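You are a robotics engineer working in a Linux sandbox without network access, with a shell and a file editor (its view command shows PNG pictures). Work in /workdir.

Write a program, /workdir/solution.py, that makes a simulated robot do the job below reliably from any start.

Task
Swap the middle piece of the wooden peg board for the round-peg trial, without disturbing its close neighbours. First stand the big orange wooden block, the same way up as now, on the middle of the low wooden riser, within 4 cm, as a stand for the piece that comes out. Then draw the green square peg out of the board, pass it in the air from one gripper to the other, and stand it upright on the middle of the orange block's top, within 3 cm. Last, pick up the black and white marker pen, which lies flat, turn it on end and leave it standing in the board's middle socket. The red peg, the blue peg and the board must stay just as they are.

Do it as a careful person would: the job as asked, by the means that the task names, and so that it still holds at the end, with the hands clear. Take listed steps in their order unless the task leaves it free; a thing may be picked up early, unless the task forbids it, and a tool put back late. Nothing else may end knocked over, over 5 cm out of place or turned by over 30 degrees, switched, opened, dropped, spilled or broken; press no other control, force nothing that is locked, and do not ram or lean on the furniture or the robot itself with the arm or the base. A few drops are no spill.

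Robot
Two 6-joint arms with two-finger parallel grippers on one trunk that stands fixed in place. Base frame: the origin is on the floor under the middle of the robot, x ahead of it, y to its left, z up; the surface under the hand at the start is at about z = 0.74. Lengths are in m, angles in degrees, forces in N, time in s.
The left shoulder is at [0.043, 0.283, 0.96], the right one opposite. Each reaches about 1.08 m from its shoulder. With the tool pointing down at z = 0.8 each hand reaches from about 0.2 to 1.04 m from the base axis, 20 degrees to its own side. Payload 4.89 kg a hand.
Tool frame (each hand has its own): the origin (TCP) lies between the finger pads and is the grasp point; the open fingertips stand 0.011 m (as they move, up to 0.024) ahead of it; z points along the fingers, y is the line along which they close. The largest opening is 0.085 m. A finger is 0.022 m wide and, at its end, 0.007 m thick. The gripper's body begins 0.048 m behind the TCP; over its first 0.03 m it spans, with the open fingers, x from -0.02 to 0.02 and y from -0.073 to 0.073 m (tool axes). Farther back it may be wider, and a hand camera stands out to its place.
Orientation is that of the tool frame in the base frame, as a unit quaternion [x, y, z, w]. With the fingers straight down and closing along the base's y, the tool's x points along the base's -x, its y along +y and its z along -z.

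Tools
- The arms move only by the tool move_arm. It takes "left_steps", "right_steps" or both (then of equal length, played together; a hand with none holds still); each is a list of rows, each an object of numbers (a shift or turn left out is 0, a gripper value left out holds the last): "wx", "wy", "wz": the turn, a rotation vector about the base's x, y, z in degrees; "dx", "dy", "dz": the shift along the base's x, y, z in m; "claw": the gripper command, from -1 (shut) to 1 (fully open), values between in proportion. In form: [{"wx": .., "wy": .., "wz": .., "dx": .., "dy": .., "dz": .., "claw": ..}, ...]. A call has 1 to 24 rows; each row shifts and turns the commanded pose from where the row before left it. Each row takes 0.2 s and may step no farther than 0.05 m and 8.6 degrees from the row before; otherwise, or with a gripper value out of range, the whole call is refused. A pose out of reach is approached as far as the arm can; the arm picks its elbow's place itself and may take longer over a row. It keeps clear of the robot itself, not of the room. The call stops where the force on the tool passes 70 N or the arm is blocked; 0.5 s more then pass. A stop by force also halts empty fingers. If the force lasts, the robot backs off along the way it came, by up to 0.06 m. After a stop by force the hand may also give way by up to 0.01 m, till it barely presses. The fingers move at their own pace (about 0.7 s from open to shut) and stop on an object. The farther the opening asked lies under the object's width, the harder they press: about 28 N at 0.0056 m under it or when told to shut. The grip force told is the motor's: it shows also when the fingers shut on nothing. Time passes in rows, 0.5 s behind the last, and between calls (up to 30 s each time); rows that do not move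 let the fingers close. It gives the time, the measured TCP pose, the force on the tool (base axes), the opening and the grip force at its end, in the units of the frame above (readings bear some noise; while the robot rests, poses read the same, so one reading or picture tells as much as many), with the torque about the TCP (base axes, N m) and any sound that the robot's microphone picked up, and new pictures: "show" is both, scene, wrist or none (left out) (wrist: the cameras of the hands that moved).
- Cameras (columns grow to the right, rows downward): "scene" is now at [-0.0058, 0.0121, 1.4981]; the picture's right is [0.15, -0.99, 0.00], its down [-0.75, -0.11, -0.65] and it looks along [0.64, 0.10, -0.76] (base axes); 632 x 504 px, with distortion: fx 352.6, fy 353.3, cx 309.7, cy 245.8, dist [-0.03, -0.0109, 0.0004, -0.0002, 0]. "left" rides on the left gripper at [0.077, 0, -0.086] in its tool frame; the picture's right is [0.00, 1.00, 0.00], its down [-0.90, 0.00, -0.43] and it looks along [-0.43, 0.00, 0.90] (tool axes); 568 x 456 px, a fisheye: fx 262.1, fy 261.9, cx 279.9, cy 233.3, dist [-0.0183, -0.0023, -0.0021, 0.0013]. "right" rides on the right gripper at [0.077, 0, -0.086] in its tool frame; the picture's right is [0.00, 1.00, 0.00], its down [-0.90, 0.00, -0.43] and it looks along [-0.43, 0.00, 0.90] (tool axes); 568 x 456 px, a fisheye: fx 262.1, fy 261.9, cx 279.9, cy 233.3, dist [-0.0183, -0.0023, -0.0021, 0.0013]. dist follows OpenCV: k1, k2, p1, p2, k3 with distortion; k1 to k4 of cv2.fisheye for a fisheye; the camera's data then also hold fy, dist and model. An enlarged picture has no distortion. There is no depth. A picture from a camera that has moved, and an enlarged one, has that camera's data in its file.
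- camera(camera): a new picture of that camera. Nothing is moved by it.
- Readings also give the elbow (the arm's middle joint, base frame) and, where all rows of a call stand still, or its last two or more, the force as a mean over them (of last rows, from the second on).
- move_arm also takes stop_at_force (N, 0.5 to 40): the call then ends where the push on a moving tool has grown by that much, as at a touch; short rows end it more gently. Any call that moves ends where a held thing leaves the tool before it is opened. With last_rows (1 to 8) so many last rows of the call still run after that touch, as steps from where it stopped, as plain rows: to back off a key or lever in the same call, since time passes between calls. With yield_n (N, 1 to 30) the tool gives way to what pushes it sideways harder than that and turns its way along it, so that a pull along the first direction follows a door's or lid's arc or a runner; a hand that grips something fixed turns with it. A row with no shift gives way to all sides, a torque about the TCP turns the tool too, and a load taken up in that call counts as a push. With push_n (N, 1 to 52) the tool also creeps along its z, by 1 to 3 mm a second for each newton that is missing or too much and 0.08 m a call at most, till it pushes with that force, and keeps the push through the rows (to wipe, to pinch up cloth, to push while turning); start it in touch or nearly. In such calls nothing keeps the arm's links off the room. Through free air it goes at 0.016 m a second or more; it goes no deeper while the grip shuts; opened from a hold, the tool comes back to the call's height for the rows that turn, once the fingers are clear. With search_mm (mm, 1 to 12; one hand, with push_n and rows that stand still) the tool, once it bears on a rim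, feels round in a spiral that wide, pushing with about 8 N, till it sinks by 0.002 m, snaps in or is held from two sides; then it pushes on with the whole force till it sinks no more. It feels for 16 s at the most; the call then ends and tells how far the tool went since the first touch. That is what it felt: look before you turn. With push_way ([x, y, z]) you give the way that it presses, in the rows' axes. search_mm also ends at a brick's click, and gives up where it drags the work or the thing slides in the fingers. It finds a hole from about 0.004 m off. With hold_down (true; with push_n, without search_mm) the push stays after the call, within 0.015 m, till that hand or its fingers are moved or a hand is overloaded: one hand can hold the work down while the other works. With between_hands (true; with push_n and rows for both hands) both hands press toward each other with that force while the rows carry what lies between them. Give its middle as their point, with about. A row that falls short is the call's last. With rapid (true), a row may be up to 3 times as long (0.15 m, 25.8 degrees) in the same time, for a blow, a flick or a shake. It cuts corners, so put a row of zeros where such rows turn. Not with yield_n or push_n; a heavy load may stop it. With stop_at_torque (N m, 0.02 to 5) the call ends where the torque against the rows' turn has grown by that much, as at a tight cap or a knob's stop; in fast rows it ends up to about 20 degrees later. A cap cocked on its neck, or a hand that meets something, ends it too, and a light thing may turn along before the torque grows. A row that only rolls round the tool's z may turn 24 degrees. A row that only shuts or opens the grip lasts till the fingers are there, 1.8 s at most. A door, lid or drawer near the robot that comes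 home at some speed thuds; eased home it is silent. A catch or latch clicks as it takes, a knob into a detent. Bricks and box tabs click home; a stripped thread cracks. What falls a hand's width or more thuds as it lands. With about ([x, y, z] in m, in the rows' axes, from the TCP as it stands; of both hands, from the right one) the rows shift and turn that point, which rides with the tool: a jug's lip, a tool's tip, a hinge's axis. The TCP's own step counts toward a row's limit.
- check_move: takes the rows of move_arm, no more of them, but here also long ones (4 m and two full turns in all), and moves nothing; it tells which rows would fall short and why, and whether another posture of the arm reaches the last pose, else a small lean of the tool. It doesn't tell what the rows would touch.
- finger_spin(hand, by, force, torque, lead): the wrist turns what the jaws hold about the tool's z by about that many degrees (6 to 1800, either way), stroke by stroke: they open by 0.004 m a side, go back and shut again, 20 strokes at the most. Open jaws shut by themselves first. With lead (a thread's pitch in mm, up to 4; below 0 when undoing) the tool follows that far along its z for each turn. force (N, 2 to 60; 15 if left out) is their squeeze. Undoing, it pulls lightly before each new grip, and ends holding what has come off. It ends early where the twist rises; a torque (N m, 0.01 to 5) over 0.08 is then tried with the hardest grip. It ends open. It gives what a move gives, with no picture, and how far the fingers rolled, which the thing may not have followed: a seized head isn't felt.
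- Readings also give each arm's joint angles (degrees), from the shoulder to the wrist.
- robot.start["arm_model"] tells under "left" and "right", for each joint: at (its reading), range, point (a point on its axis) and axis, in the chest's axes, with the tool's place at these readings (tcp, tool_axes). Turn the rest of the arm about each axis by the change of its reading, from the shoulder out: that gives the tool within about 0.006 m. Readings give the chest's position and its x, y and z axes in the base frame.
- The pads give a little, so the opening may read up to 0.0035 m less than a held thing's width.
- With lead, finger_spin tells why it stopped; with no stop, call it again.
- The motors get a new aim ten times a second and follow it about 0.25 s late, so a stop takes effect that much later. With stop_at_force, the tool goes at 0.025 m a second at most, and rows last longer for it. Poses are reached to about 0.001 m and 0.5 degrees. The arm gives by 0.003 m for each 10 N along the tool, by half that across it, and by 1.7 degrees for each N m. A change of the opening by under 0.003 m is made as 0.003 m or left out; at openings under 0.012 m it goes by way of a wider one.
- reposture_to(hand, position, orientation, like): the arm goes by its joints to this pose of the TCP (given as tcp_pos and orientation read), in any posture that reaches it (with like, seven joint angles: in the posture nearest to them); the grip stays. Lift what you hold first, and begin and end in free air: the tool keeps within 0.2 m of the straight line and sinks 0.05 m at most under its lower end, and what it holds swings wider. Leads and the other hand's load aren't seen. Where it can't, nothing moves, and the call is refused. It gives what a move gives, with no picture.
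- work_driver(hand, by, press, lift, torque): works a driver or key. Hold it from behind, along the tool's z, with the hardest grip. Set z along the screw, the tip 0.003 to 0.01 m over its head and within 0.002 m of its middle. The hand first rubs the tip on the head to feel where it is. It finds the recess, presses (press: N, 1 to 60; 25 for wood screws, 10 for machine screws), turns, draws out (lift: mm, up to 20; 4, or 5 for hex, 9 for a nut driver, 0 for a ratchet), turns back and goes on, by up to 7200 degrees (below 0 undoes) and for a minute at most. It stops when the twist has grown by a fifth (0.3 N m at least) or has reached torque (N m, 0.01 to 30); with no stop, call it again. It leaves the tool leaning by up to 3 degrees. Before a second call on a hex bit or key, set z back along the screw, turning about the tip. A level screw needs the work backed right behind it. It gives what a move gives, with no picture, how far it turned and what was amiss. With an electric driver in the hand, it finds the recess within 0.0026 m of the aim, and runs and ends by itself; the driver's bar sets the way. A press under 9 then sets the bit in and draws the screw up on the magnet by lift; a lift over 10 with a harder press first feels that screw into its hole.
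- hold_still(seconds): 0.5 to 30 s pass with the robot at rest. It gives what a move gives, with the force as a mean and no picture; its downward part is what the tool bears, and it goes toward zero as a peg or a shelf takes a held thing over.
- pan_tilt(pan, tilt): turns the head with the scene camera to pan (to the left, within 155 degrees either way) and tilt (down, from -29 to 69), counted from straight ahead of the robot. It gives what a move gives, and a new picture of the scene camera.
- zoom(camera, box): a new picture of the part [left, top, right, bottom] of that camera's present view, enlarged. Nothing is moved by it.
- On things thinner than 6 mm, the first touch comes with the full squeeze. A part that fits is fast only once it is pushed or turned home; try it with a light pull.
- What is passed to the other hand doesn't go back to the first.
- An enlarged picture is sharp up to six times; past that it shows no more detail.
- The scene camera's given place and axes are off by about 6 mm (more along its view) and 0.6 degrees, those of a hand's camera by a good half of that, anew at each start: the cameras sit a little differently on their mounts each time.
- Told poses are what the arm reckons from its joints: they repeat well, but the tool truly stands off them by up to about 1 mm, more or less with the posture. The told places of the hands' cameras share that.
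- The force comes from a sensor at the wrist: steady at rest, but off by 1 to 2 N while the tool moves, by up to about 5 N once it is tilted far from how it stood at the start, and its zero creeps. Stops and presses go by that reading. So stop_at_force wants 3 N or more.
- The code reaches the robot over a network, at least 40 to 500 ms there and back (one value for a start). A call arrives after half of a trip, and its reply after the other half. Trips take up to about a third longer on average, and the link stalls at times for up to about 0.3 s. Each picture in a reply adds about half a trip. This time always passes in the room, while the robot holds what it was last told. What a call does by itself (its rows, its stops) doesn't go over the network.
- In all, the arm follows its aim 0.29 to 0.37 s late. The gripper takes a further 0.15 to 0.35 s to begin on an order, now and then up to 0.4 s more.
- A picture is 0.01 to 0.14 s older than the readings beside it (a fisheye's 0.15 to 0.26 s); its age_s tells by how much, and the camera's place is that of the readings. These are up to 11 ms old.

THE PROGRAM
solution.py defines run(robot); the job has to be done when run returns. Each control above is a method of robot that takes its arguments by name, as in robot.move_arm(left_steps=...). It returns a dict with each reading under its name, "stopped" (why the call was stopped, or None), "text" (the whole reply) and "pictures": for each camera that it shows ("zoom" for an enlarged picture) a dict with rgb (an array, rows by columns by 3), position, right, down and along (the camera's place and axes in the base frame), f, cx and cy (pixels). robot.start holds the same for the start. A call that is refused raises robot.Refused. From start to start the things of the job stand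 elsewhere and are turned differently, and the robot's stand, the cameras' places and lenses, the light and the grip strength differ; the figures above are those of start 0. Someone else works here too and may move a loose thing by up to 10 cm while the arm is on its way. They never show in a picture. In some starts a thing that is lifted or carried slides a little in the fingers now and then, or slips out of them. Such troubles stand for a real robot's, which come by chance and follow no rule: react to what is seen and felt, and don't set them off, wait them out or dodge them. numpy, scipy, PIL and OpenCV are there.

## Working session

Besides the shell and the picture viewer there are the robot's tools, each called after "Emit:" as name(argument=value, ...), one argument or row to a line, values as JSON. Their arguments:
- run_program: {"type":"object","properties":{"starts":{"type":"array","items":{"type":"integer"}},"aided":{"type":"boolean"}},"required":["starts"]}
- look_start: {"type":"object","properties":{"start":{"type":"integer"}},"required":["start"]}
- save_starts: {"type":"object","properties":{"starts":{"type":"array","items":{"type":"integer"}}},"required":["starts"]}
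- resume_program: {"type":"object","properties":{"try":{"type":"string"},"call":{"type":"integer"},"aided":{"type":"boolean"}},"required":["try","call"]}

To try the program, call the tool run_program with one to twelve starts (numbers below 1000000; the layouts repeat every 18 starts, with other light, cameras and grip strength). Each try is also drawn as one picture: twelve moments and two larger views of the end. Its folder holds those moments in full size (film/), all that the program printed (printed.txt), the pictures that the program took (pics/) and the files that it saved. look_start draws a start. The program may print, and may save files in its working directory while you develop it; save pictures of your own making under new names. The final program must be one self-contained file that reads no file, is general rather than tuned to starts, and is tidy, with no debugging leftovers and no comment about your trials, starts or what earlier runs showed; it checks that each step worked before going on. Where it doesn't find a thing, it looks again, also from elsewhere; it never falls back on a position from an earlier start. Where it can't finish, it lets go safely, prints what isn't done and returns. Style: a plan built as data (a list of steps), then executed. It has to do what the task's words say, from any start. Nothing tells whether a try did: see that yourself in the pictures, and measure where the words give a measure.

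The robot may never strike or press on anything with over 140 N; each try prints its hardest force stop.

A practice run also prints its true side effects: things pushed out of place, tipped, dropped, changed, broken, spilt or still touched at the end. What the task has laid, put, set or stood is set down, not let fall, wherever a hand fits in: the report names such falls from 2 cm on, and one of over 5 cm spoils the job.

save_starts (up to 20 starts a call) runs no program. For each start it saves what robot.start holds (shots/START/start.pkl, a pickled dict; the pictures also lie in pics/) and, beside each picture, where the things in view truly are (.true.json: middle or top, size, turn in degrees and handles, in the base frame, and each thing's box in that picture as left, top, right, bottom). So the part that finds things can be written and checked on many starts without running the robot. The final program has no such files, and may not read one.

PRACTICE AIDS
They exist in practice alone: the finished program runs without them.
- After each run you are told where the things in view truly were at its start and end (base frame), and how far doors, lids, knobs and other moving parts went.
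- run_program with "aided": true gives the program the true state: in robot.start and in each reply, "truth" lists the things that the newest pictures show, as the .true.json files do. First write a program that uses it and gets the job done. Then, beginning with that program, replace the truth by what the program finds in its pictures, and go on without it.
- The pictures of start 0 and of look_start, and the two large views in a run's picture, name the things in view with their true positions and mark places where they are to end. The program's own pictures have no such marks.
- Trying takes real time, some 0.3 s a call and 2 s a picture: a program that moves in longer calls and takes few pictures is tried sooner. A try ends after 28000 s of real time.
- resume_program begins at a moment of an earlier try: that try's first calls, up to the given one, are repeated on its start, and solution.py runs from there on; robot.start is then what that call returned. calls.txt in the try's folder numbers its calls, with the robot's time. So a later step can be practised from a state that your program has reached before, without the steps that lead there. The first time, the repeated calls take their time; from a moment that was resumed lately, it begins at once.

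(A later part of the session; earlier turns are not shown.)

```bash
cd /workdir && cat parts/50_steps.py
```

```text
# ---------------------------------------------------------------- the steps

TOUCH_N = 4.0
BRUSH_N = 3.0           # about the block's weight
LOOSE_GRIP = 0.01       # a thing that has slid this far in the fingers is gripped anew
NEAR_ENOUGH = {"block": 0.03, "peg": 0.022, "pen": 0.025}
MOST_SETBACKS = 12      # for each thing


def make_room(job, _):
    """Draw the hands in before they swing aside, and see how far the table reaches."""
    for hand in HANDS:
        job.go(hand, shift(x=min(0.42 - job.tcp(hand)[0, 3], 0)) @ job.tcp(hand))
    job.rest()
    job.table = job.scene()
    job.fence_off()


def survey(job, _):
    """Find the things, and learn from the red and blue pegs how each camera sits on its mount."""
    for name in ("board", "riser", "block"):
        job.find(name, UNSURE_HEIGHT)
    job.at["peg"] = in_socket(job.at["board"], "peg")
    views = job.close_up(job.at["board"], 0.14)
    for hand in HANDS:
        for pose in job.viewpoints(hand, job.at["peg"][:3, 3] + 0.02 * UP, 3):
            job.go(hand, pose)
            views.append(job.view(hand))
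        job.rest()
    for spread in (0.009, 0.004, 0.002):
        fits = [track(LOOKS["board"], job.at["board"], [view], spread, UNSURE_HEIGHT) for view in views]
        fits = [fit for fit in fits if fit.match > 0.5]
        if len(fits) < 3:
            raise Trouble("the board's pegs do not show clearly")
        job.note("board", calibrate(job.at["board"], fits))
    job.at["peg"] = in_socket(job.at["board"], "peg")
    job.find("riser")
    job.spot("pen", [job.scene()], TABLE)


def aim(job, name):
    """Bring an open hand over a thing, following it until it keeps still; returns the grip."""
    grip = job.choose_grip(name)
    for _ in range(8):
        job.rest([OTHER[grip.hand]])
        job.set_fingers(grip.hand, grip.opening)
        job.go(grip.hand, raised(grip.pose, HOVER))
        before = job.at[name]
        if not job.spot_again(name, [job.view(grip.hand)]):
            raise Trouble(f"the {name} is not where it was")
        distance, angle = gap(before, job.at[name])
        grip.pose = job.at[name] @ inverse(before) @ grip.pose
        if distance > 0.015 or angle > 8:
            grip = job.choose_grip(name)
        elif distance < 0.004 and angle < 3:
            job.slide(grip.hand, raised(grip.pose, 0.04))
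            if job.still_there(name, grip.hand):
                return grip
            job.slide(grip.hand, raised(grip.pose, HOVER))
    raise Trouble(f"the {name} does not keep still")


def set_down(job, hand, depth):
    """Lower a held thing until it touches, let go and withdraw."""
    name = job.held[hand][0]
    job.slide(hand, raised(job.tcp(hand), -depth), 0.003, TOUCH_N)
    job.release(hand, OPENING[name])
    job.slide(hand, withdrawn(name, job.tcp(hand)))


def touch_down(job, hand, pose):
    """Lower the tool by feel; True if it meets something at about the given pose."""
    touched = (job.slide(hand, raised(pose, 0.008), 0.004, TOUCH_N)
               or job.slide(hand, raised(pose, -0.012), 0.001, TOUCH_N))
    return touched and job.tcp(hand)[2, 3] - pose[2, 3] < 0.02


def drag_out(job, name, grip):
    if touch_down(job, grip.hand, grip.pose):
        row = {"dx": float(grip.drag[0] / 24), "dy": float(grip.drag[1] / 24)}
        job.move(grip.hand, [row] * 24, push_n=5, push_way=[0, 0, -1])
        job.at[name] = shift(*grip.drag) @ job.at[name]
    job.slide(grip.hand, raised(job.tcp(grip.hand), HOVER))


def put_aside(job, hand):
    job.go(hand, raised(job.choose_spot(hand), CLEARANCE))
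    set_down(job, hand, 2 * CLEARANCE)


def pick(job, name):
    if job.holder(name):
        return
    if name == "block" and "peg" in job.placed:
        job.placed.discard("peg")
        pick(job, "peg")
    for hand in list(job.held):
        put_aside(job, hand)
    job.rest()
    job.spot_again("board", job.close_up(job.at["board"], 0.14))
    job.find(name)
    grip = aim(job, name)
    if grip.drag is not None:
        drag_out(job, name, grip)
        raise Trouble(f"the {name} lay where no grip fits and has been drawn out")
    hand, lift = grip.hand, CLEARANCE + 0.025 * job.in_board(name)
    if job.slide(hand, grip.pose, 0.005, guard=6) or not job.grasp(hand, name):
        job.set_fingers(hand, grip.opening)
        job.slide(hand, raised(job.tcp(hand), HOVER))
        raise Trouble(f"the fingers missed the {name}")
    job.slide(hand, raised(job.tcp(hand), lift), 0.008)
    slid = job.check_grip(hand)
    if grip.makeshift:
        put_aside(job, hand)
        raise Trouble(f"the {name} lay awkwardly and has been shifted")
    if slid > LOOSE_GRIP:
        set_down(job, hand, lift)
        raise Trouble(f"the {name} slid in the fingers")


def hand_over(job, name):
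    giver = job.holder(name)
    taker = OTHER[giver]
    if giver == job.taker:
        return
    job.rest()
    job.go(giver, job.choose_meeting(giver))
    job.check_grip(giver)
    job.set_fingers(taker, OPENING[name])
    for _ in range(4):
        job.go(taker, taking_grip(job.where(name), job.tcp(giver)) @ APPROACH)
        if job.check_grip(giver, [taker]) < 0.005:
            break
    if job.slide(taker, taking_grip(job.where(name), job.tcp(giver)), 0.005, guard=6) or not job.grasp(taker, name):
        job.set_fingers(taker, OPENING[name])
        job.slide(taker, job.tcp(taker) @ APPROACH)
        raise Trouble("the second hand missed the peg")
    job.release(giver, OPENING[name])
    job.taker = taker
    job.slide(giver, job.tcp(giver) @ APPROACH)
    job.rest()
    job.check_grip(taker)


def feel_along(job, hand, path):
    """Carry the block by feel, with a look at the grip every so often: dragged along, it would push things aside."""
    inside = job.held[hand][1]
    for first in range(0, len(path), 7):
        touched = job.follow(hand, np.array([job.tcp(hand), *path[first:first + 7]]), PACE["block"], BRUSH_N)
        job.check_grip(hand)
        if gap(inside, job.held[hand][1])[0] > LOOSE_GRIP:
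            set_down(job, hand, 2 * CLEARANCE)
            raise Trouble("the block slid in the fingers")
        if touched:
            raise Trouble("the block touched something on its way")


def carry(job, name, goal):
    """Carry a held thing low. The block goes slowly over the table, and then up and over the riser's edge in one go."""
    hand = job.holder(name)
    path = job.route(hand, goal)
    if name == "block":
        middles = (path @ job.held[hand][1])[:, :3, 3]
        low = max(np.argmax(middles[:, 2] > middles[0, 2] + 0.015) - 3, 0)
        over = np.argmax(beside(middles, job.at["riser"], SIZE["riser"] - 0.06) < 0.001)
        if low < over:
            feel_along(job, hand, path[1:low + 1])
            job.travel(hand, path[low:over + 1], 0.028)
            path = np.array([job.tcp(hand), *path[over:]])
    job.travel(hand, path)


def check_standing(job, name):
    """Judge, from where it was last seen, whether a thing stands at its place."""
    offset = (job.at[name] - job.place_of(name))[:3, 3]
    slant = lean(end_down(job.at[name], make_pose(TOOL_DOWN)) if name == "pen" else job.at[name])
    if np.linalg.norm(offset) > NEAR_ENOUGH[name] or abs(offset[2]) > 0.01 or slant > 15:
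        job.placed.discard(name)
        raise Trouble(f"the {name} does not stand at its place", name)
    job.placed.add(name)


def confirm(job, name, hand_views=()):
    """Look at the place where a thing should stand, and elsewhere if it does not show there."""
    if not job.shows(name, [*hand_views, *job.close_up(job.place_of(name), 0.12)]):
        job.placed.discard(name)
        job.rest()
        job.find(name)
    check_standing(job, name)


def check_block(job):
    """See from afar that nobody has moved the block off its place."""
    job.spot_again("block", job.close_up(job.at["block"], 0.16))
    check_standing(job, "block")


def check_block_below(job, hand):
    """The same from the hand that holds the peg over it, which draws back if it sees no block."""
    if not job.block_below(hand):
        over = job.tcp(hand)
        job.go(hand, shift(x=-0.3) @ over)
        job.find("block")
        check_standing(job, "block")
        job.go(hand, over)
    check_standing(job, "block")


def put(job, name):
    hand, height = job.holder(name), PAUSE_HEIGHT[name]
    if name == "peg":
        check_block(job)
    pose = job.choose_place(name)
    carry(job, name, raised(pose, height))
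    for _ in range(4):
        job.check_grip(hand)
        if name == "peg":
            check_block_below(job, hand)
        thing, place = end_down(job.where(name), job.tcp(hand)), job.place_of(name)
        pose = upright(shift(*place[:3, 3]) @ make_pose(thing[:3, :3]), place[2, 3]) @ inverse(thing) @ job.tcp(hand)
        distance, angle = gap(raised(pose, height), job.tcp(hand))
        if distance < 0.004 and angle < 2.5:
            break
        if ease(job.space(hand, OPENING[name], (name,)), [*descent(pose, height), withdrawn(name, pose)]) is None:
            pose = job.choose_place(name)
        job.go(hand, raised(pose, height))
    job.slide(hand, raised(pose, height))
    if not touch_down(job, hand, pose):
        job.slide(hand, raised(pose, height))
        raise Trouble(f"the {name} did not touch down where it should")
    job.release(hand, OPENING[name])
    job.at[name] = levelled(job.at[name])
    job.at[name][2, 3] = job.place_of(name)[2, 3]
    job.slide(hand, withdrawn(name, job.tcp(hand)), 0.01)
    confirm(job, name, [job.view(hand)])


def finish(job, _):
    job.rest()
    check_block(job)
    for name in ("peg", "pen"):
        confirm(job, name)


@dataclass(frozen=True)
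class Step:
    title: str
    action: callable
    thing: str = None


PLAN = [
    Step("take the arms out of the view", make_room),
    Step("find the things and calibrate the cameras", survey),
    Step("pick up the orange block", pick, "block"),
    Step("stand the block on the middle of the riser", put, "block"),
    Step("draw the green peg out of the board", pick, "peg"),
    Step("pass the peg to the other gripper", hand_over, "peg"),
    Step("stand the peg on the middle of the block", put, "peg"),
    Step("pick up the marker pen", pick, "pen"),
    Step("stand the pen in the middle socket", put, "pen"),
    Step("take the hands clear and check the result", finish),
]


def back_off(job):
    """Lift the empty hands away from whatever they are near."""
    for hand in HANDS:
        tcp, space = job.tcp(hand), job.space(hand)
        ways = [pose for pose in (tcp @ shift(z=-0.06), raised(tcp, 0.04)) if space.free(pose[None], 0.003)]
        if hand not in job.held and tcp[2, 3] < 1.0 and ways:
            job.slide(hand, ways[0])
    job.rest()


def let_go(job):
    for hand in list(job.held):
        put_aside(job, hand)
    back_off(job)


def attempt(action, *arguments):
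    """Run an action; returns the trouble that it met, if any."""
    try:
        action(*arguments)
    except Trouble as trouble:
        return trouble
    return None


def run(robot):
    job, index, setbacks = Job(robot), 0, Counter()
    while index < len(PLAN):
        step = PLAN[index]
        job.setbacks = setbacks[step.thing]
        trouble = None if step.thing in job.placed else attempt(step.action, job, step.thing)
        if trouble is None:
            index += 1
            continue
        thing = trouble.thing or step.thing
        print(f"{step.title}: {trouble}")
        setbacks[thing] += 1
        if setbacks[thing] > MOST_SETBACKS:
            attempt(let_go, job)
            print("Not done:", "; ".join(step.title for step in PLAN[index:] if step.thing not in job.placed))
            return
        attempt(back_off, job)
        if thing and not job.holder(thing):
            index = [step.thing for step in PLAN].index(thing)
    print("The job is done.")
```

```bash
cd /workdir && cat parts/35_seeing.py parts/40_grasps.py
```

```text
# ---------------------------------------------------------------- finding the things

TABLE = ((0.2, -0.6), (1.15, 0.85))
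HEAD_POSES = ((10, 50), (40, 55), (-25, 50), (10, 68))
LOOKOUTS = (("left", (0.45, 0.35, 1.08)), ("right", (0.45, -0.15, 1.08)),
            ("left", (0.75, 0.3, 1.08)), ("right", (0.75, -0.15, 1.12)))
LYING = turn("y", 90)
POSTURES = {"peg": (np.eye(4), LYING), "pen": (LYING,)}
SLANTS = {"peg": range(15, 85, 8), "pen": (*range(50, 85, 5), *range(100, 135, 5))}     # of one that is propped up
SUPPORTS = {"block": ("riser",), "peg": ("riser", "board", "block"), "pen": ("riser", "board")}
GOOD_MATCH = {"block": 0.62, "riser": 0.55, "board": 0.55, "peg": 0.55, "pen": 0.55}
CLEAR_MATCH = 0.78


def on_top(support, support_name, name):
    """The pose of a thing that stands on the middle of another's top."""
    return make_pose(position=support[:3, 3] + UP * (size_of(support_name)[2] + size_of(name)[2]) / 2)


def in_socket(board, name, place=0):
    """The pose of a peg or the pen that stands in one of the board's sockets."""
    return board @ shift(place * PEG_PITCH, 0, (SIZE["board"][2] + size_of(name)[2]) / 2 - SOCKET_DEPTH)


def nearest_twin(name, pose, last):
    """Of the poses in which a thing looks the same, the likeliest after the one it last had."""
    if name == "peg" and lean(pose) > 45:     # a peg that topples leaves its foot behind
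        behind = last @ [0, 0, -0.25, 1]
        if pose[:2, 2] @ (pose[:2, 3] - behind[:2]) < 0:
            pose = pose @ turn("x", 180)
    twins = [pose @ turn("z", angle) for angle in range(0, 360, LOOKS[name].symmetry)]
    return min(twins, key=lambda twin: gap(twin, last)[1])


class Observer(Body):
    """The robot with its cameras."""

    def __init__(self, robot):
        super().__init__(robot)
        self.cameras = {name: Camera(name) for name in ("scene", *HANDS)}
        self.head, self.overview = None, None
        self.table = None       # a picture of the table with the arms out of the way

    def view(self, hand):
        self.settle()
        return View(self.call("camera", camera=hand)["pictures"][hand], self.cameras[hand], self.tcp(hand))

    def scene(self, head=HEAD_POSES[0]):
        self.settle()
        picture = self.call("pan_tilt", pan=head[0], tilt=head[1])["pictures"]["scene"]
        self.head, self.overview = head, View(picture, self.cameras["scene"])
        return self.overview

    def close_up(self, pose, half):
        """A list with an enlarged scene picture of what is within half (m) of a pose; empty if out of view."""
        self.settle()
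        point = (inverse(self.overview.pose()) @ pose)[:3, 3]
        centre, seen = self.overview.pixels(point)
        if not seen:
            if self.head == HEAD_POSES[0]:
                return []
            self.scene()
            return self.close_up(pose, half)
        reach = half * self.overview.lens["f"] / point[2] * np.array([1.2, 1.0])
        box = np.clip([centre - reach, centre + reach], 0, self.overview.rgb.shape[1::-1]).astype(int)
        picture = self.call("zoom", camera="scene", box=box.ravel().tolist())["pictures"]["zoom"]
        return [View(picture, self.cameras["scene"])]

    def outlooks(self):
        """Pictures of the table, from one place after another."""
        for head in HEAD_POSES:
            yield self.scene(head)
        for hand, position in LOOKOUTS:
            if hand not in self.held:
                self.go(hand, tool_pose(position))
                view = self.view(hand)
                self.rest([hand])
                yield view

    def bareness(self, spots):
        """For each spot, the share of the surroundings that shows as bare table."""
        patches = (spots * [1, 1, 0] + TABLE_Z * UP)[:, None] + grid(0.01, (-0.08, -0.08), (0.081, 0.081))
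        return self.table.colour_at("wood", apply(inverse(self.table.pose()), patches))[0].mean(1)

    def fence_off(self):
        """Keep the arms from reaching out past the table's right edge, where other equipment stands."""
        view, sides = self.scene(HEAD_POSES[2]), np.arange(0, -1, -0.01)
        points = np.array([[(x, y, TABLE_Z) for x in np.arange(0.45, 0.75, 0.02)] for y in sides])
        wood = view.colour_at("wood", apply(inverse(view.pose()), points))[0].mean(1)
        edge = sides[wood > 0.5].min(initial=-0.3)
        self.walls.append((shift(1.02, edge - 0.56, 1.0), np.array([1.0, 1.0, 2.0])))

    def seats(self, name, region, eye):
        """The ways in which a thing may rest in a region, in sight of an eye: (look, posture, places of its middle)."""
        look, size = LOOKS[name], size_of(name)
        places = grid(look.step, *region) + TABLE_Z * UP
        for support in SUPPORTS.get(name, ()):
            if support in self.at:
                pose, outline = self.at[support], size_of(support)
                top = pose[2, 3] + outline[2] / 2
                away = beside(places, pose, outline)
                sighted = places + (eye - places) * (top - places[:, 2:]) / (eye[2] - places[:, 2:])
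                hidden = (beside(sighted, pose, outline) < 1e-3) & (support == "riser")
                places[away < 1e-3, 2] = top
                places = places[(away < 1e-3) | ((away > size.min() / 2 - look.step) & ~hidden)]
        for posture, level in product(POSTURES.get(name, (np.eye(4),)), np.unique(places[:, 2])):
            yield look, posture, places[places[:, 2] == level] + UP * half_height(posture, size)
        if name == "peg":
            socket = in_socket(self.at["board"], name)[:3, 3]
            yield LOOKS["seated peg"], np.eye(4), socket + grid(0.005, (-0.01, -0.01), (0.011, 0.011))

    def propped(self, name, view, region):
        """Fits of a fallen thing that leans on the side of another, with its low end on the table or the riser."""
        places, size = grid(LOOKS[name].step, *region), size_of(name)
        for support in SUPPORTS[name]:
            pose, outline = self.at[support], size_of(support)
            near = places[beside(places, pose, outline) < size.max() / 2] + (pose[2, 3] - outline[2] / 2) * UP
            for posture in (turn("y", slant) for slant in SLANTS[name]):
                fit = search(LOOKS[name], view, posture, near + UP * half_height(posture, size), PROPPED)
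                if fit:
                    fit.merit -= 0.1
                    yield fit

    def note(self, name, pose):
        self.at[name] = nearest_twin(name, pose, self.at.get(name, self.lost.get(name, pose)))
        if name == "board":
            self.at.update(red=in_socket(pose, "red", -1), blue=in_socket(pose, "blue", 1))

    def in_board(self, name):
        """Whether a thing has one end in the middle socket."""
        ends = apply(self.at[name], np.outer((-0.5, 0.5), UP) * size_of(name))
        return np.linalg.norm(ends - self.at["board"][:3, 3] + 0.009 * UP, axis=1).min() < 0.025

    def socket_free(self):
        return "peg" not in self.at or not self.in_board("peg")

    def sighting(self, name, view, region, freedom):
        """The best fit of a resting thing in one picture, or None if there is no good one."""
        seats = self.seats(name, region, view.pose()[:3, 3])
        fits = [search(look, view, posture, places, freedom) for look, posture, places in seats]
        if name == "block" and name in self.at:     # where a picture leaves doubt, it has stayed where it was
            fits.append(track(LOOKS[name], self.at[name], [view], 0.002))
            fits[-1].merit += 0.1
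        if name == "pen" and self.socket_free():
            fits.append(fit_in_socket(in_socket(self.at["board"], name), [view]))
        if name in SLANTS and name in self.lost and not any(fit.match > 0.9 for fit in fits if fit):
            fits.extend(self.propped(name, view, region))
        fits = [fit for fit in fits if fit and fit.merit > fit.match >= GOOD_MATCH[name]]
        return max(fits, key=lambda fit: fit.merit, default=None)

    def spot(self, name, views, region, freedom=RESTING):
        """Search pictures for a resting thing in a region until one shows it clearly; True if it is there."""
        fits = []
        for view in views:
            fit = self.sighting(name, view, region, freedom)
            if fit and view is self.overview:
                for closer in self.close_up(fit.pose, 0.07 + 0.7 * size_of(name).max()):
                    fit = self.sighting(name, closer, region, freedom)
            if fit:
                fits.append(fit)
                if fit.match >= CLEAR_MATCH:
                    break
        if fits:
            self.note(name, max(fits, key=lambda fit: fit.merit).pose)
        return bool(fits)

    def spot_again(self, name, views, reach=0.14):
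        middle = self.at[name][:2, 3]
        return self.spot(name, views, (middle - reach, middle + reach))

    def find(self, name, freedom=RESTING):
        """Search the whole table for a thing."""
        if not self.spot(name, self.outlooks(), TABLE, freedom):
            raise Trouble(f"the {name} is nowhere to be seen")

    def shows(self, name, views):
        """Whether a thing shows where it was set down; its pose is refined if so."""
        if not views:
            return False
        fit = (fit_in_socket(in_socket(self.at["board"], name), views) if name == "pen"
               else track(LOOKS[name], self.at[name], views, 0.003))
        if fit.match > 0.45:
            self.note(name, fit.pose)
        return fit.match > 0.45

    def still_there(self, name, hand):
        """Whether a thing is where the open fingers of a hand are about to come down on it."""
        pose = self.at[name]
        look = LOOKS["seated peg" if name == "peg" and self.in_board(name) else name]
        fit = track(look, pose, [self.view(hand)], 0.002)
        across = (fit.pose - pose)[:3, 3] @ self.tcp(hand)[:3, 1]
        return fit.match > 0.4 and abs(across) < 0.004 and gap(pose, fit.pose)[1] < 8

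    def block_below(self, hand):
        """Whether a hand's camera sees the block below the peg that it holds; notes where, if that is new."""
        places = self.at["block"][:3, 3] + grid(LOOKS["block"].step, (-0.12, -0.12), (0.12, 0.12))
        fit = search(LOOKS["block"], self.view(hand), np.eye(4), places)
        if fit is None or fit.match < 0.45:
            return False
        if gap(fit.pose, self.at["block"])[0] > 0.008:
            self.note("block", fit.pose)
        return True

    def check_grip(self, hand, witnesses=()):
        """See how a held thing lies in the fingers; returns how far (m) it has slid."""
        name, inside = self.held[hand]
        views = [self.view(camera) for camera in (hand, *witnesses)] + self.close_up(self.where(name), 0.12)
        tool = self.tcp(hand)
        fit = fit_in_fingers(LOOKS[name], tool, inside, views)
        if fit.match < 0.25:
            return 0.0
        now = inverse(tool) @ fit.pose
        self.held[hand] = (name, now)
        return np.linalg.norm(inverse(now)[:3, 3] - inverse(inside)[:3, 3])


# ---------------------------------------------------------------- choosing grips and places

HOVER = 0.09            # height over a thing from which the hand looks at it
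OPENING = {"block": WIDE, "peg": 0.062, "pen": 0.056}
SUPPORT = {"block": "riser", "peg": "block", "pen": "board"}
PAUSE_HEIGHT = {"block": 0.03, "peg": 0.035, "pen": SOCKET_DEPTH + 0.025}     # over its place
APPROACH = shift(z=-0.08)


def raised(pose, height):
    return shift(z=height) @ pose


def withdrawn(name, pose):
    """Where the open hand goes to leave a thing that it has let go."""
    return raised(pose, 0.08) if name == "block" else pose @ APPROACH


def ease(space, poses, margin=0.006):
    """A score for the joint slack and clearance at some tool poses; None if one of them is not free."""
    poses = np.array(poses)
    slack = space.arm.slack(poses).min()
    clear = space.clearance(poses).min() if slack >= 0 else 0.0
    return min(slack, 25) + 0.02 * slack + 500 * min(clear, 0.02) if clear >= margin else None


def descent(pose, height):
    return [raised(pose, h) for h in np.linspace(0, height, 4)]


def block_grips(block):
    """(penalty, tool pose): across the block's width, as deep as the fingers' links allow."""
    for back, tilt in product((0, 180), (0, 18, 28, 36, 44, -18, -28, -36, -44)):
        depth = 0.03 * np.cos(np.radians(tilt)) - 0.0195 * abs(np.sin(np.radians(tilt))) - 0.004
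        yield 0.3 * abs(tilt) + 8 * (tilt > 0), block @ tool_pose((0, 0, SIZE["block"][2] / 2 - depth), back, tilt)


def standing_grips(peg, row):
    """(penalty, tool pose): the peg's top, best with the fingers shutting across the row of pegs."""
    for toward, tilt in product(range(0, 360, 90), (-12, -22, -32, -48, 48)):
        steep = abs(tilt) < 40
        pose = peg @ tool_pose((0, 0, SIZE["peg"][2] / 2 - (0.004 if steep else 0.014)), toward, tilt)
        yield (0.1 if steep else 0.4) * abs(tilt) + 30 * abs(pose[:3, 1] @ row), pose


def slanted_grips(rod, width, offset, tilts):
    """(tilt, tool pose) for a rod that lies or leans. The fingers touch it at the offset from its middle,
    and are tilted toward the end that will be down once it is turned on end."""
    along = shift(*rod[:3, 3]) @ turn("z", heading(rod[:3, 2])) @ turn("y", lean(rod) - 90)
    for roll, tilt in product(range(0, 360, 15), tilts):
        sin, cos = np.sin(np.radians(tilt)), np.cos(np.radians(tilt))
        ahead = offset + fingertip(width) * sin - 0.011 * cos
        above = 0.002 - width / 2 + fingertip(width) * cos + 0.011 * abs(sin)
        pose = along @ turn("x", roll) @ tool_pose((ahead, 0, above), 0, -tilt)
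        if lean(rod) < 110 and abs(pose[2, 1]) < 0.15 and pose[2, 2] < -0.4:
            yield tilt, pose


def grips_of(name, pose, board):
    """The ways to take a thing. The pen may be turned either end down, but stands best on its butt."""
    if name == "block":
        return list(block_grips(pose))
    if name == "peg" and lean(pose) < 20:
        near_board = gap(pose, board)[0] < 0.08
        return list(standing_grips(pose, board[:3, 0] * near_board))
    ways = [(0, 0, 0.018)] if name == "peg" else [(0, 0, 0.003), (9, 0, 0.018), (8, 180, 0.003), (17, 180, 0.018)]
    return [(penalty + 0.6 * (45 - tilt) + 30 * abs(grip[2, 1]), grip) for penalty, flip, offset in ways
            for tilt, grip in slanted_grips(pose @ turn("x", flip), size_of(name)[0], offset, (45, 35, 25))]


def makeshift_grips(name, pose):
    """The ways to take a lying thing that do only to shift it."""
    width, _, length = size_of(name)
    return [(40 * abs(share) + 0.1 * abs(tilt), grip)
            for flip, share in product((0, 180), (0.1, 0.25, 0.4, -0.1, -0.25))
            for tilt, grip in slanted_grips(pose @ turn("x", flip), width, share * length, range(-30, 51, 10))]


def end_down(thing, tool):
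    """The pose of a rod, turned if need be so that the end which the fingers point to is its lower one."""
    return thing @ turn("x", 180) if thing[:3, 2] @ tool[:3, 2] > 0 else thing


def taking_grip(peg, giver):
    """The second hand's pose on the peg's lower half, from the side away from the first hand."""
    peg = end_down(peg, giver)
    toward = heading(-(inverse(peg) @ giver)[:3, 2])
    aim = tool_pose((0, 0, -0.017), 90 * np.round(toward / 90), 65)
    return peg @ aim @ shift(z=0.012 - fingertip(SIZE["peg"][0]))


@dataclass
class Grip:
    hand: str
    pose: np.ndarray
    opening: float
    makeshift: bool = False     # it only does to put the thing somewhere else
    drag: np.ndarray = None     # if given, the fingertips press on the thing and draw it along by this shift


class Job(Observer):
    """The robot with its choices, and how far the job has come."""

    def __init__(self, robot):
        super().__init__(robot)
        self.placed = set()
        self.taker = None       # the hand that the peg has been passed to
        self.setbacks = 0       # with each one, the choices stray further from the usual ones
        self.random = np.random.default_rng(0)

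    def stray(self, count):
        return self.random.normal(size=count) * min(1.5 * self.setbacks, 6)

    def best(self, options, what):
        """The choice with the highest score from (score, choice) pairs."""
        if not options:
            raise Trouble(f"there is no way to {what}")
        return options[np.argmax(np.array([score for score, _ in options]) + self.stray(len(options)))][1]

    def place_of(self, name):
        support = self.at[SUPPORT[name]]
        return in_socket(support, name) if name == "pen" else on_top(support, SUPPORT[name], name)

    def places(self, hand, name, inside):
        """(score, tool pose) for the turns about the vertical in which a hand can set a thing down."""
        space = self.space(hand, OPENING[name], (name,), alone=True)
        inside = end_down(inside, np.eye(4))
        for yaw in range(0, 360, 10):
            pose = self.place_of(name) @ turn("z", yaw) @ inverse(inside)
            score = ease(space, [*descent(pose, 0.06), withdrawn(name, pose)])
            if score is None:
                continue
            if name == "pen":
                eye, pen = self.overview.pose()[:3, 3], raised(self.place_of(name), PAUSE_HEIGHT[name])
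                hidden = space.hides(raised(pose, PAUSE_HEIGHT[name]), eye, pen[:3, 3] - np.outer((0.02, 0.06), UP))
                score += -15 if hidden else 10 * (abs(pose[:3, 1] @ unit((pen[:3, 3] - eye) * [1, 1, 0])) - 1)
            yield score, pose

    def choose_place(self, name):
        """The tool pose that sets a held thing down at its place, with little rolling of the wrist."""
        hand = self.holder(name)

        def roll(pose):
            return self.arms[hand].solve(pose[None])[0][0, 5]

        return self.best([(score - 0.01 * abs(roll(pose) - roll(self.tcp(hand))), pose)
                          for score, pose in self.places(hand, name, self.held[hand][1])], f"set the {name} down")

    def free_grips(self, name, hand, grips, opening, margin):
        """(score, penalty, tool pose) for those of the grips that a hand can come down on and shut in."""
        wide, shut = (self.space(hand, width, (name,), alone=True) for width in (opening, size_of(name).min()))
        for penalty, pose in grips:
            score = ease(wide, descent(pose, HOVER), margin)
            if score is not None and shut.clearance(pose[None])[0] > 0.003:
                yield score, penalty, pose

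    def good_grips(self, name, thing):
        """(score, grip) for the grips on a thing with which it can be set down at its place later."""
        to_pass, grips = name == "peg" and not self.taker, grips_of(name, thing, self.at["board"])
        for hand in (self.taker,) if name == "peg" and self.taker else HANDS:
            for take, penalty, pose in self.free_grips(name, hand, grips, OPENING[name], 0.006):
                last_hand, last_grip = (OTHER[hand], taking_grip(thing, pose)) if to_pass else (hand, pose)
                puts = [score for score, _ in self.places(last_hand, name, inverse(last_grip) @ thing)]
                if puts:
                    reach = thing[:2, 3] - self.arms[hand].base[:2]
                    bonus = 5 * pose[:2, 2] @ unit(reach) if to_pass else -3 * np.linalg.norm(reach)
                    yield min(take, max(puts)) - penalty + bonus, Grip(hand, pose, OPENING[name])

    def poor_grips(self, name):
        """(score, grip) for the grips that only do to shift a thing, with the fingers barely open if need be."""
        grips, least = makeshift_grips(name, self.at[name]), size_of(name).min() + 0.009
        for hand, opening in product(HANDS, np.linspace(least, OPENING[name], 3)):
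            bonus = 60 * (name == "peg" and hand == self.taker) + 500 * opening
            for score, penalty, pose in self.free_grips(name, hand, grips, opening, 0.002):
                yield score - penalty + bonus, Grip(hand, pose, opening, makeshift=True)

    def ways_out(self, name):
        """(score, shift) for the straight ways along which a lying thing can be drawn into the open."""
        thing, size, riser = self.at[name], size_of(name), self.at["riser"]
        on_riser = beside(thing[None, :3, 3], riser, SIZE["riser"])[0] < 0.001
        others = [other for other in self.at if other != name and not (on_riser and other == "riser")]
        for toward, length in product(range(0, 360, 15), (0.04, 0.08, 0.12, 0.16)):
            way = length * turn("z", toward)[:3, 0]
            sweep = placed(np.array([shift(*share * way) @ thing for share in np.linspace(0, 1, 9)]), box_balls(size))
            gaps = np.min([box_gap(sweep, self.at[other], size_of(other)) for other in others], 0)
            end = thing[None, :3, 3] + way
            safe = (beside(end, riser, SIZE["riser"] - 0.06) < 0.001 if on_riser else self.bareness(end))[0]
            rolls_off = name == "pen" and abs(np.cross(way, thing[:3, 2])[2]) > 0.025
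            if safe > 0.4 and gaps.min() > gaps[0] - 0.001 and not rolls_off:
                yield 500 * min(gaps[-1], 0.06) + 15 * safe - 50 * length - 50 * way[0], way

    def drags(self, name):
        """(score, grip) for pressing the shut fingertips on a thing that no grip fits, to draw it into the open."""
        thing, ways = self.at[name], sorted(self.ways_out(name), key=lambda way: -way[0])[:8]
        top = thing[:3, 3] + UP * size_of(name).min() / 2 / max(np.linalg.norm(thing[:2, 2]), 0.5)
        for hand, toward, tilt in product(HANDS, range(0, 360, 30), (0, -20, 20, -40, 40)):
            space = self.space(hand, 0.0, (name,), alone=True)
            pose = tool_pose(top, heading(thing[:3, 2]) + toward, tilt) @ shift(-0.011 * np.sign(tilt), 0, -fingertip(0))
            for worth, way in ways if ease(space, descent(pose, HOVER), 0.002) else ():
                stroke = straight(pose, shift(*way) @ pose)
                score = ease(space, [*stroke, raised(stroke[-1], HOVER)], 0.002)
                if score is not None:
                    yield worth + score - 0.3 * abs(tilt), Grip(hand, pose, 0.0, drag=way)

    def choose_grip(self, name):
        options = list(self.good_grips(name, self.at[name]))
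        if not options and name != "block":
            options = list(self.poor_grips(name)) or list(self.drags(name))
        return self.best(options, f"take the {name}")

    def choose_spot(self, hand):
        """The tool pose that sets a held thing on a near, bare part of the table where it can be taken again."""
        name, inside = self.held[hand]
        thing, size = levelled(self.where(name)), size_of(name)
        spots = np.vstack([thing[:3, 3] * [1, 1, 0], grid(0.05, (0.35, -0.4), (0.8, 0.6))])
        spots[:, 2] = TABLE_Z + half_height(thing, size)
        spots = spots[(self.room_around(spots) > size.max() / 2 + 0.05) & (self.bareness(spots) > 0.8)]
        spots = spots[np.argsort(np.linalg.norm(spots - thing[:3, 3], axis=1) - self.bareness(spots))]
        space = self.space(hand, OPENING[name], (name,), alone=True)
        for least, spot, yaw in product((30, 12), spots, (0, 45, -45, 90, -90, 135, -135, 180)):
            aside = shift(*spot) @ turn("z", yaw) @ make_pose(thing[:3, :3])
            pose = aside @ inverse(inside)
            if ((ease(space, [*descent(pose, HOVER), withdrawn(name, pose)]) or 0) > least
                    and any(score > least - 25 for score, _ in self.good_grips(name, aside))):
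                return pose
        raise Trouble(f"there is no room to put the {name} aside")

    def choose_meeting(self, giver):
        """The giving hand's pose for the hand-over: over a free part of the table, easy for both arms."""
        taker, giving = OTHER[giver], inverse(end_down(self.held[giver][1], np.eye(4)))
        taking = taking_grip(np.eye(4), giving)
        pegs = np.array([shift(*spot) @ shift(z=TABLE_Z + 0.115) @ turn("z", yaw)
                         for spot, yaw in product(grid(0.04, (0.36, -0.2), (0.66, 0.3)), range(0, 360, 10))])
        plans = ((giver, giving), (taker, taking), (taker, taking @ APPROACH))
        slack = np.min([self.arms[hand].slack(pegs @ pose) for hand, pose in plans], 0)
        score = np.minimum(slack, 30) + 0.1 * slack + self.stray(len(pegs))
        score += 200 * np.minimum(self.room_around(pegs[:, :3, 3]), 0.13) - 20 * np.abs(pegs[:, 1, 3])
        score += 10 * self.bareness(pegs[:, :3, 3])
        giver_space, taker_space = self.space(giver, alone=True), self.space(taker, OPENING["peg"], alone=True)
        for index in np.argsort(-np.where(slack > 0, score, -np.inf))[:600]:
            give, take = pegs[index] @ giving, pegs[index] @ taking
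            giving_arm = self.arm_balls(giver, give)
            taker_space.other_arm = giving_arm[:, np.linalg.norm(giving_arm[0, :, :3] - give[:3, 3], axis=1) > 0.06]
            if (taker_space.free(straight(take @ APPROACH, take), 0.015)
                    and giver_space.free(straight(give, give @ APPROACH), 0.02)):
                return give
        raise Trouble("there is no place for the hands to meet")

    def viewpoints(self, hand, target, count):
        """Free tool poses from which a hand's camera sees a point, turned as far apart as may be."""
        space = self.space(hand, alone=True)
        poses = [tool_pose(target, toward, tilt) @ shift(-0.02, 0, -0.13)
                 for tilt, toward in product((0, 20, -25, 40), range(0, 360, 30))]
        poses = [pose for pose in poses if space.free(pose[None], 0.035) and space.arm.slack(pose[None])[0] > 8]
        chosen = sorted(poses, key=lambda pose: gap(pose, self.tcp(hand))[1])[:1]
        while 0 < len(chosen) < count:
            chosen.append(max(poses, key=lambda pose: min(min(gap(pose, other)[1], 90) for other in chosen)))
        return chosen
```

```bash
cd /workdir && cat parts/10_geometry.py
```

```text
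"""Peg-board swap: block onto the riser, green peg hand to hand onto the block, pen into the socket."""
from collections import Counter
from dataclasses import dataclass, field
from itertools import islice, product

import cv2
import numpy as np
from scipy.spatial.transform import Rotation

# ---------------------------------------------------------------- the things (sizes in m)

TABLE_Z = 0.74
SIZE = {
    "block": np.array([0.135, 0.055, 0.093]),
    "riser": np.array([0.487, 0.238, 0.073]),
    "board": np.array([0.220, 0.080, 0.042]),   # x runs from the red peg to the blue one
    "peg": np.array([0.030, 0.030, 0.085]),     # the green one; "red" and "blue" are of the same size
    "pen": np.array([0.018, 0.018, 0.135]),     # z runs from the butt to the cap
}
PEG_PITCH = 0.07
SOCKET_DEPTH = 0.03
HANDS = ("left", "right")
OTHER = {"left": "right", "right": "left"}
UP = np.array([0.0, 0.0, 1.0])


def size_of(name):
    return SIZE.get(name, SIZE["peg"])


class Trouble(Exception):
    """A step did not work out; thing names what has to be handled anew, if not the step's own thing."""

    def __init__(self, message, thing=None):
        super().__init__(message)
        self.thing = thing


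# ---------------------------------------------------------------- poses as 4 x 4 matrices

def make_pose(rotation=None, position=(0, 0, 0)):
    pose = np.eye(4)
    if rotation is not None:
        pose[:3, :3] = rotation
    pose[:3, 3] = position
    return pose


def shift(x=0.0, y=0.0, z=0.0):
    return make_pose(position=(x, y, z))


def turn(axis, degrees):
    return make_pose(Rotation.from_euler(axis, degrees, degrees=True).as_matrix())


def twist(six):
    """Pose from three shifts and a rotation vector."""
    return make_pose(Rotation.from_rotvec(six[3:]).as_matrix(), six[:3])


def inverse(pose):
    return np.linalg.inv(pose)


def apply(pose, points):
    return points @ np.swapaxes(pose[..., :3, :3], -1, -2) + pose[..., None, :3, 3]


def unit(vector):
    return vector / np.maximum(np.linalg.norm(vector, axis=-1, keepdims=True), 1e-12)


def ramp(values, low, high):
    return np.clip((values - low) / (high - low), 0, 1)


def gap(a, b):
    """Distance (m) and angle (degrees) between two poses."""
    angle = Rotation.from_matrix(a[:3, :3].T @ b[:3, :3]).magnitude()
    return np.linalg.norm(a[:3, 3] - b[:3, 3]), np.degrees(angle)


def heading(vector):
    return np.degrees(np.arctan2(vector[1], vector[0]))


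def lean(pose):
    """Angle of a pose's z axis from the vertical, in degrees."""
    return np.degrees(np.arccos(np.clip(pose[2, 2], -1, 1)))


def upright(pose, height):
    """The pose set level, with its middle at the given height."""
    return shift(pose[0, 3], pose[1, 3], height) @ turn("z", heading(pose[:3, 0]))


def levelled(pose):
    """The pose turned as little as may be to set one of its axes vertical."""
    axis = np.argmax(np.abs(pose[2, :3]))
    rotation = Rotation.align_vectors([UP], [pose[:3, axis] * np.sign(pose[2, axis])])[0]
    return make_pose(rotation.as_matrix() @ pose[:3, :3], pose[:3, 3])


def half_height(pose, size):
    return np.abs(pose[2, :3]) @ size / 2


def beside(points, pose, size):
    """How far points lie outside the outline of a box, seen from above."""
    flat = points[..., :3].copy()
    flat[..., 2] = pose[2, 3]
    return np.linalg.norm(np.maximum(np.abs(apply(inverse(pose), flat)) - size / 2, 0), axis=-1)


def grid(step, low, high):
    """Points over a rectangle, at height zero."""
    xs, ys = np.arange(low[0], high[0], step), np.arange(low[1], high[1], step)
    return np.stack(np.meshgrid(xs, ys, 0), -1).reshape(-1, 3)


TOOL_DOWN = np.diag([-1.0, 1.0, -1.0])


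def tool_poses(coords):
    """Tool poses from rows of x, y, z, heading, roll, tilt.

    With a tilt above zero the fingers lean toward the heading and the camera is underneath."""
    coords = np.atleast_2d(coords)
    poses = np.tile(np.eye(4), (len(coords), 1, 1))
    angles = coords[:, 3:] * [1, 1, -1]
    poses[:, :3, :3] = Rotation.from_euler("ZXY", angles, degrees=True).as_matrix() @ TOOL_DOWN
    poses[:, :3, 3] = coords[:, :3]
    return poses


def tool_pose(position, toward=0.0, tilt=0.0):
    return tool_poses([*position, toward, 0.0, tilt])[0]


def tool_coords(pose):
    angles = Rotation.from_matrix(pose[:3, :3] @ TOOL_DOWN).as_euler("ZXY", degrees=True)
    return np.r_[pose[:3, 3], angles * [1, 1, -1]]


def line(*coords):
    """Closely spaced tool poses along straight legs through the given tool coordinates."""
    rows = [coords[0]]
    for a, b in zip(coords, coords[1:]):
        count = max(np.linalg.norm(b[:3] - a[:3]) / 0.012, np.abs(b[3:] - a[3:]).max() / 4, 1)
        rows.extend(np.linspace(a, b, int(np.ceil(count)) + 1)[1:])
    return tool_poses(np.array(rows))


def straight(start, end):
    """The short straight path between two tool poses."""
    a, b = tool_coords(start), tool_coords(end)
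    b[3:] = a[3:] + (b[3:] - a[3:] + 180) % 360 - 180
    return line(a, b)


# ---------------------------------------------------------------- arms

def fingertip(opening):
    """How far the fingertips stand ahead of the TCP; they swing on links 57 mm long."""
    return np.sqrt(0.057 ** 2 - (opening / 2 - 0.005) ** 2) - 0.033


def hand_balls(opening):
    """Balls (x, y, z, radius) in the tool frame that cover the gripper and its camera."""
    tip, half = fingertip(opening), opening / 2
    balls = [(0.083, 0, -0.099, 0.024), (0.055, 0, -0.12, 0.012), (0, 0, -0.112, 0.04), (0, 0, -0.145, 0.04)]
    for side in (-1, 1):
        balls += [(x, side * (half + 0.004), tip - back, 0.004)
                  for x in (-0.007, 0.007) for back in (0.004, 0.018, 0.032)]
        balls += [(0, side * (half + 0.016), tip - 0.05, 0.015), (0, side * (0.03 + 0.55 * half), -0.068, 0.02),
                  (0, side * 0.02, -0.08, 0.022), (0, side * (0.055 + 0.17 * half), -0.062 - 0.5 * half, 0.012)]
        balls += [(-0.043, side * 0.01, z, 0.012) for z in (-0.093, -0.111)]
    return np.array(balls)


def box_balls(size):
    """Balls (x, y, z, radius) that line the edges and faces of a box."""
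    radius = min(size.min() / 2, 0.012)
    axes = [np.linspace(-s / 2 + radius, s / 2 - radius, int(np.ceil((s - 2 * radius) / 0.04)) + 1) for s in size]
    return np.array([(*point, radius) for point in product(*axes)])


class Arm:
    """Closed-form kinematics and a ball model of one six-joint arm, elbow up."""

    def __init__(self, hand, start):
        model = start["arm_model"][hand]
        points = np.array(model["point"]) + start["chest position"]
        across = np.array(model["axis"][1])

        def in_plane(a, b):
            return np.linalg.norm(np.cross(points[a] - points[b], across))

        self.side = 1.0 if hand == "left" else -1.0
        self.base = points[0]
        self.upper, self.fore = in_plane(3, 0), in_plane(4, 3)
        self.wrist = abs((points[6] - points[5]) @ model["axis"][5])
        self.offset = abs((points[5] - points[0]) @ across)
        self.tool = abs((np.array(model["tcp"]) - model["point"][5]) @ model["axis"][6])
        self.limits = np.array(model["range"])[[0, 1, 3, 4, 5, 6]]

    def solve(self, poses):
        """Joint angles, and the places of the joints, for an array of tool poses; stretched if out of reach."""
        def dot(a, b):
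            return (a * b).sum(-1)

        along = poses[:, :3, 2]
        centre = poses[:, :3, 3] - self.tool * along
        arm = centre - self.base
        skew = np.arcsin((self.offset / np.hypot(arm[:, 0], arm[:, 1])).clip(0, 1))
        q1 = np.arctan2(-self.side * arm[:, 1], arm[:, 0]) - skew
        ahead = np.stack([np.cos(q1), -self.side * np.sin(q1), 0 * q1], 1)
        inward = np.stack([-np.sin(q1), -self.side * np.cos(q1), 0 * q1], 1)
        q5 = np.arccos(dot(along, inward).clip(-1, 1))
        pitch = np.arctan2(-dot(along, ahead), -along[:, 2])
        link = np.cos(pitch)[:, None] * ahead - np.sin(pitch)[:, None] * UP
        wrist = centre - self.wrist * link
        x, z = dot(wrist - self.base, ahead), wrist[:, 2] - self.base[2]
        q3 = np.arccos(((x * x + z * z - self.upper ** 2 - self.fore ** 2) / (2 * self.upper * self.fore)).clip(-1, 1))
        q2 = np.arctan2(x, z) - np.arctan2(self.fore * np.sin(q3), self.upper + self.fore * np.cos(q3))
        q4 = (q2 + q3 - pitch + 1.33) % (2 * np.pi) - 1.33
        tool_x = poses[:, :3, 0]
        q6 = -self.side * np.arctan2(dot(np.cross(-link, tool_x), along), dot(-link, tool_x))
        elbow = self.base + self.upper * (np.sin(q2)[:, None] * ahead + np.cos(q2)[:, None] * UP)
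        places = dict(inward=inward, elbow=elbow, wrist=wrist, link=link, centre=centre, along=along)
        return np.degrees(np.stack([q1, q2, q3, q4, q5, q6], 1)), places

    def slack(self, poses):
        """Degrees left to the nearest joint limit, stretched elbow or straight wrist; below 0 if none."""
        angles = self.solve(poses)[0]
        room = np.minimum(angles - self.limits[:, 0], self.limits[:, 1] - angles).min(1)
        return np.minimum.reduce([room, angles[:, 2] - 10, angles[:, 4] - 12, 165 - angles[:, 4]])

    def link_balls(self, poses):
        """Balls over the shoulder with the upper arm, over the forearm, and over the wrist."""
        def rod(a, b, radius, count):
            share = np.linspace(0, 1, count)[None, :, None]
            points = a[:, None] * (1 - share) + b[:, None] * share
            return np.concatenate([points, np.full((*points.shape[:2], 1), radius)], 2)

        places = self.solve(poses)[1]
        inward, elbow, wrist, centre = (places[k] for k in ("inward", "elbow", "wrist", "centre"))
        base = np.broadcast_to(self.base, elbow.shape)
        fore_end = wrist - (self.offset - 0.007) * inward
        upper = np.concatenate([rod(base - 0.14 * UP, base + 0.01 * UP, 0.068, 3),
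                                rod(base + 0.14 * inward, elbow + 0.14 * inward, 0.066, 7)], 1)
        fore = np.concatenate([rod(elbow, elbow + 0.05 * inward, 0.062, 2), rod(elbow, fore_end, 0.046, 8)], 1)
        wrists = np.concatenate([rod(fore_end + 0.06 * inward, wrist - 0.02 * places["link"], 0.048, 2),
                                 rod(centre - 0.02 * places["along"], centre + 0.06 * places["along"], 0.046, 3)], 1)
        return upper, fore, wrists


def placed(poses, balls):
    """Balls of the tool frame at each of the tool poses."""
    points = apply(poses, balls[:, :3])
    return np.concatenate([points, np.broadcast_to(balls[:, 3:], (*points.shape[:2], 1))], 2)


def ball_gap(a, b):
    """Smallest gap between two sets of balls, for each pose."""
    apart = np.linalg.norm(a[:, :, None, :3] - b[:, None, :, :3], axis=3)
    return (apart - a[:, :, None, 3] - b[:, None, :, 3]).min((1, 2))


def box_gap(balls, pose, size):
    outside = np.maximum(np.abs(apply(inverse(pose), balls[..., :3])) - size / 2, 0)
    return (np.linalg.norm(outside, axis=-1) - balls[..., 3]).min(1)


HEAD_POST = np.array([[(-0.05, 0, z, 0.07) for z in np.arange(0.8, 1.6, 0.08)]])
BASE_PLATE = (shift(0.02, 0, 0.76), np.array([0.31, 1.16, 0.08]))
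LINK_MARGIN = 0.02


@dataclass
class Space:
    """What one arm has to keep clear of, and what it carries."""
    arm: Arm
    opening: float
    boxes: list                     # (pose, size) of the things that stand about
    walls: list                     # the same for what cannot be passed over
    other_arm: np.ndarray           # balls
    load: np.ndarray = None         # balls of the held thing in the tool frame
    hazards: list = ()              # (weight, pose, size) of what a falling load should not hit

    def tool_balls(self):
        balls = hand_balls(self.opening)
        return balls if self.load is None else np.vstack([balls, self.load])

    def clearance(self, poses):
        """The least gap (m) between the arm and anything else, at each tool pose."""
        upper, fore, wrists = self.arm.link_balls(poses)
        tool = placed(poses, self.tool_balls())
        links = np.concatenate([fore, wrists], 1) + [0, 0, 0, LINK_MARGIN]
        moving = np.concatenate([tool, links], 1)
        gaps = [(links[..., 2] - links[..., 3]).min(1) - TABLE_Z - 0.02,
                ball_gap(np.concatenate([tool, wrists], 1), upper) - 0.01, ball_gap(tool, fore),
                ball_gap(np.concatenate([moving, upper], 1), HEAD_POST)]
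        gaps += [box_gap(moving, pose, size) for pose, size in [*self.boxes, BASE_PLATE]]
        whole = np.concatenate([moving, upper], 1)
        gaps += [box_gap(whole, pose, size) for pose, size in self.walls]
        gaps.append(ball_gap(whole, self.other_arm) - 0.01)
        return np.min(gaps, 0)

    def free(self, path, margin):
        """Whether the arm can follow a path smoothly, with that much clearance."""
        jump = np.abs(np.diff(self.arm.solve(path)[0], axis=0)).max(initial=0)
        return jump <= 25 and self.arm.slack(path).min() >= 0 and self.clearance(path).min() >= margin

    def lifted(self, path, margin):
        """The path raised just as far as the tool needs to pass over the table and what is on it."""
        balls = placed(path, self.tool_balls())
        ground = np.full(balls.shape[:2], TABLE_Z)
        for pose, size in self.boxes:
            over = beside(balls, pose, size) < balls[..., 3] + margin
            ground = np.where(over, np.maximum(ground, pose[2, 3] + half_height(pose, size)), ground)
        need = (ground + margin + balls[..., 3] - balls[..., 2]).max(1).clip(0)
        steps = np.abs(np.subtract.outer(np.arange(len(path)), np.arange(len(path))))
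        raised = path.copy()
        raised[:, 2, 3] += (need[None] - 0.012 * np.maximum(steps - 1, 0)).max(1)
        return np.concatenate([straight(path[0], raised[0]), raised, straight(raised[-1], path[-1])])

    def risk(self, stations):
        """How long a detour (m) is worth making to keep the load from passing over or near the hazards."""
        if self.load is None:
            return 0.0
        balls = placed(line(*stations), self.load)
        return sum(weight * (ramp((balls[..., 3] - beside(balls, pose, size)).max(1), -0.11, 0) ** 3).sum()
                   for weight, pose, size in self.hazards)

    def hides(self, pose, eye, points):
        """Whether the arm, or the body of its gripper, is in the line of sight from an eye to the points."""
        gripper = placed(pose[None], hand_balls(self.opening))
        balls = np.concatenate([*self.arm.link_balls(pose[None]), gripper], 1)[0]
        balls = balls[balls[:, 3] > 0.01]
        sight = np.linspace(points, np.broadcast_to(eye, points.shape), 60).reshape(-1, 1, 3)
        return (np.linalg.norm(sight - balls[:, :3], axis=2) < balls[:, 3] + 0.01).any()

    def routes(self, start, goal, margin):
        """Free paths between two tool poses, straight or by way of one more, the shortest and safest first."""
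        a, b = tool_coords(start), tool_coords(goal)
        ends = np.array([start, goal])
        change = np.diff(self.arm.solve(ends)[0], axis=0)[0]
        b[3] += 360 * np.round((a[3] + self.arm.side * (change[5] - change[0]) - b[3]) / 360)
        ways = [(np.linalg.norm(b[:3] - a[:3]) - 0.01, (a, b))]
        for spot, rise, share in product(grid(0.08, (0.34, -0.45), (0.85, 0.7)), (0, 0.15), (0.5, 0, 1)):
            via = a + share * (b - a)
            via[:3] = spot + (min(a[2], b[2]) + rise) * UP
            legs = np.linalg.norm(via[:3] - a[:3]) + np.linalg.norm(b[:3] - via[:3])
            ways.append((legs + 4 * rise + 0.3 * abs(share - 0.5), (a, via, b)))
        clearance = min(self.clearance(ends).min() - 0.002, 0.012)
        for _, stations in sorted(ways, key=lambda way: way[0] + self.risk(way[1]))[:400]:
            path = self.lifted(line(*stations), margin)
            eased = 1 + np.argmax(self.arm.slack(path[1:9]) >= 0)   # the arm may have to leave a tight posture first
            if self.free(path[eased:], clearance):
                yield path
```

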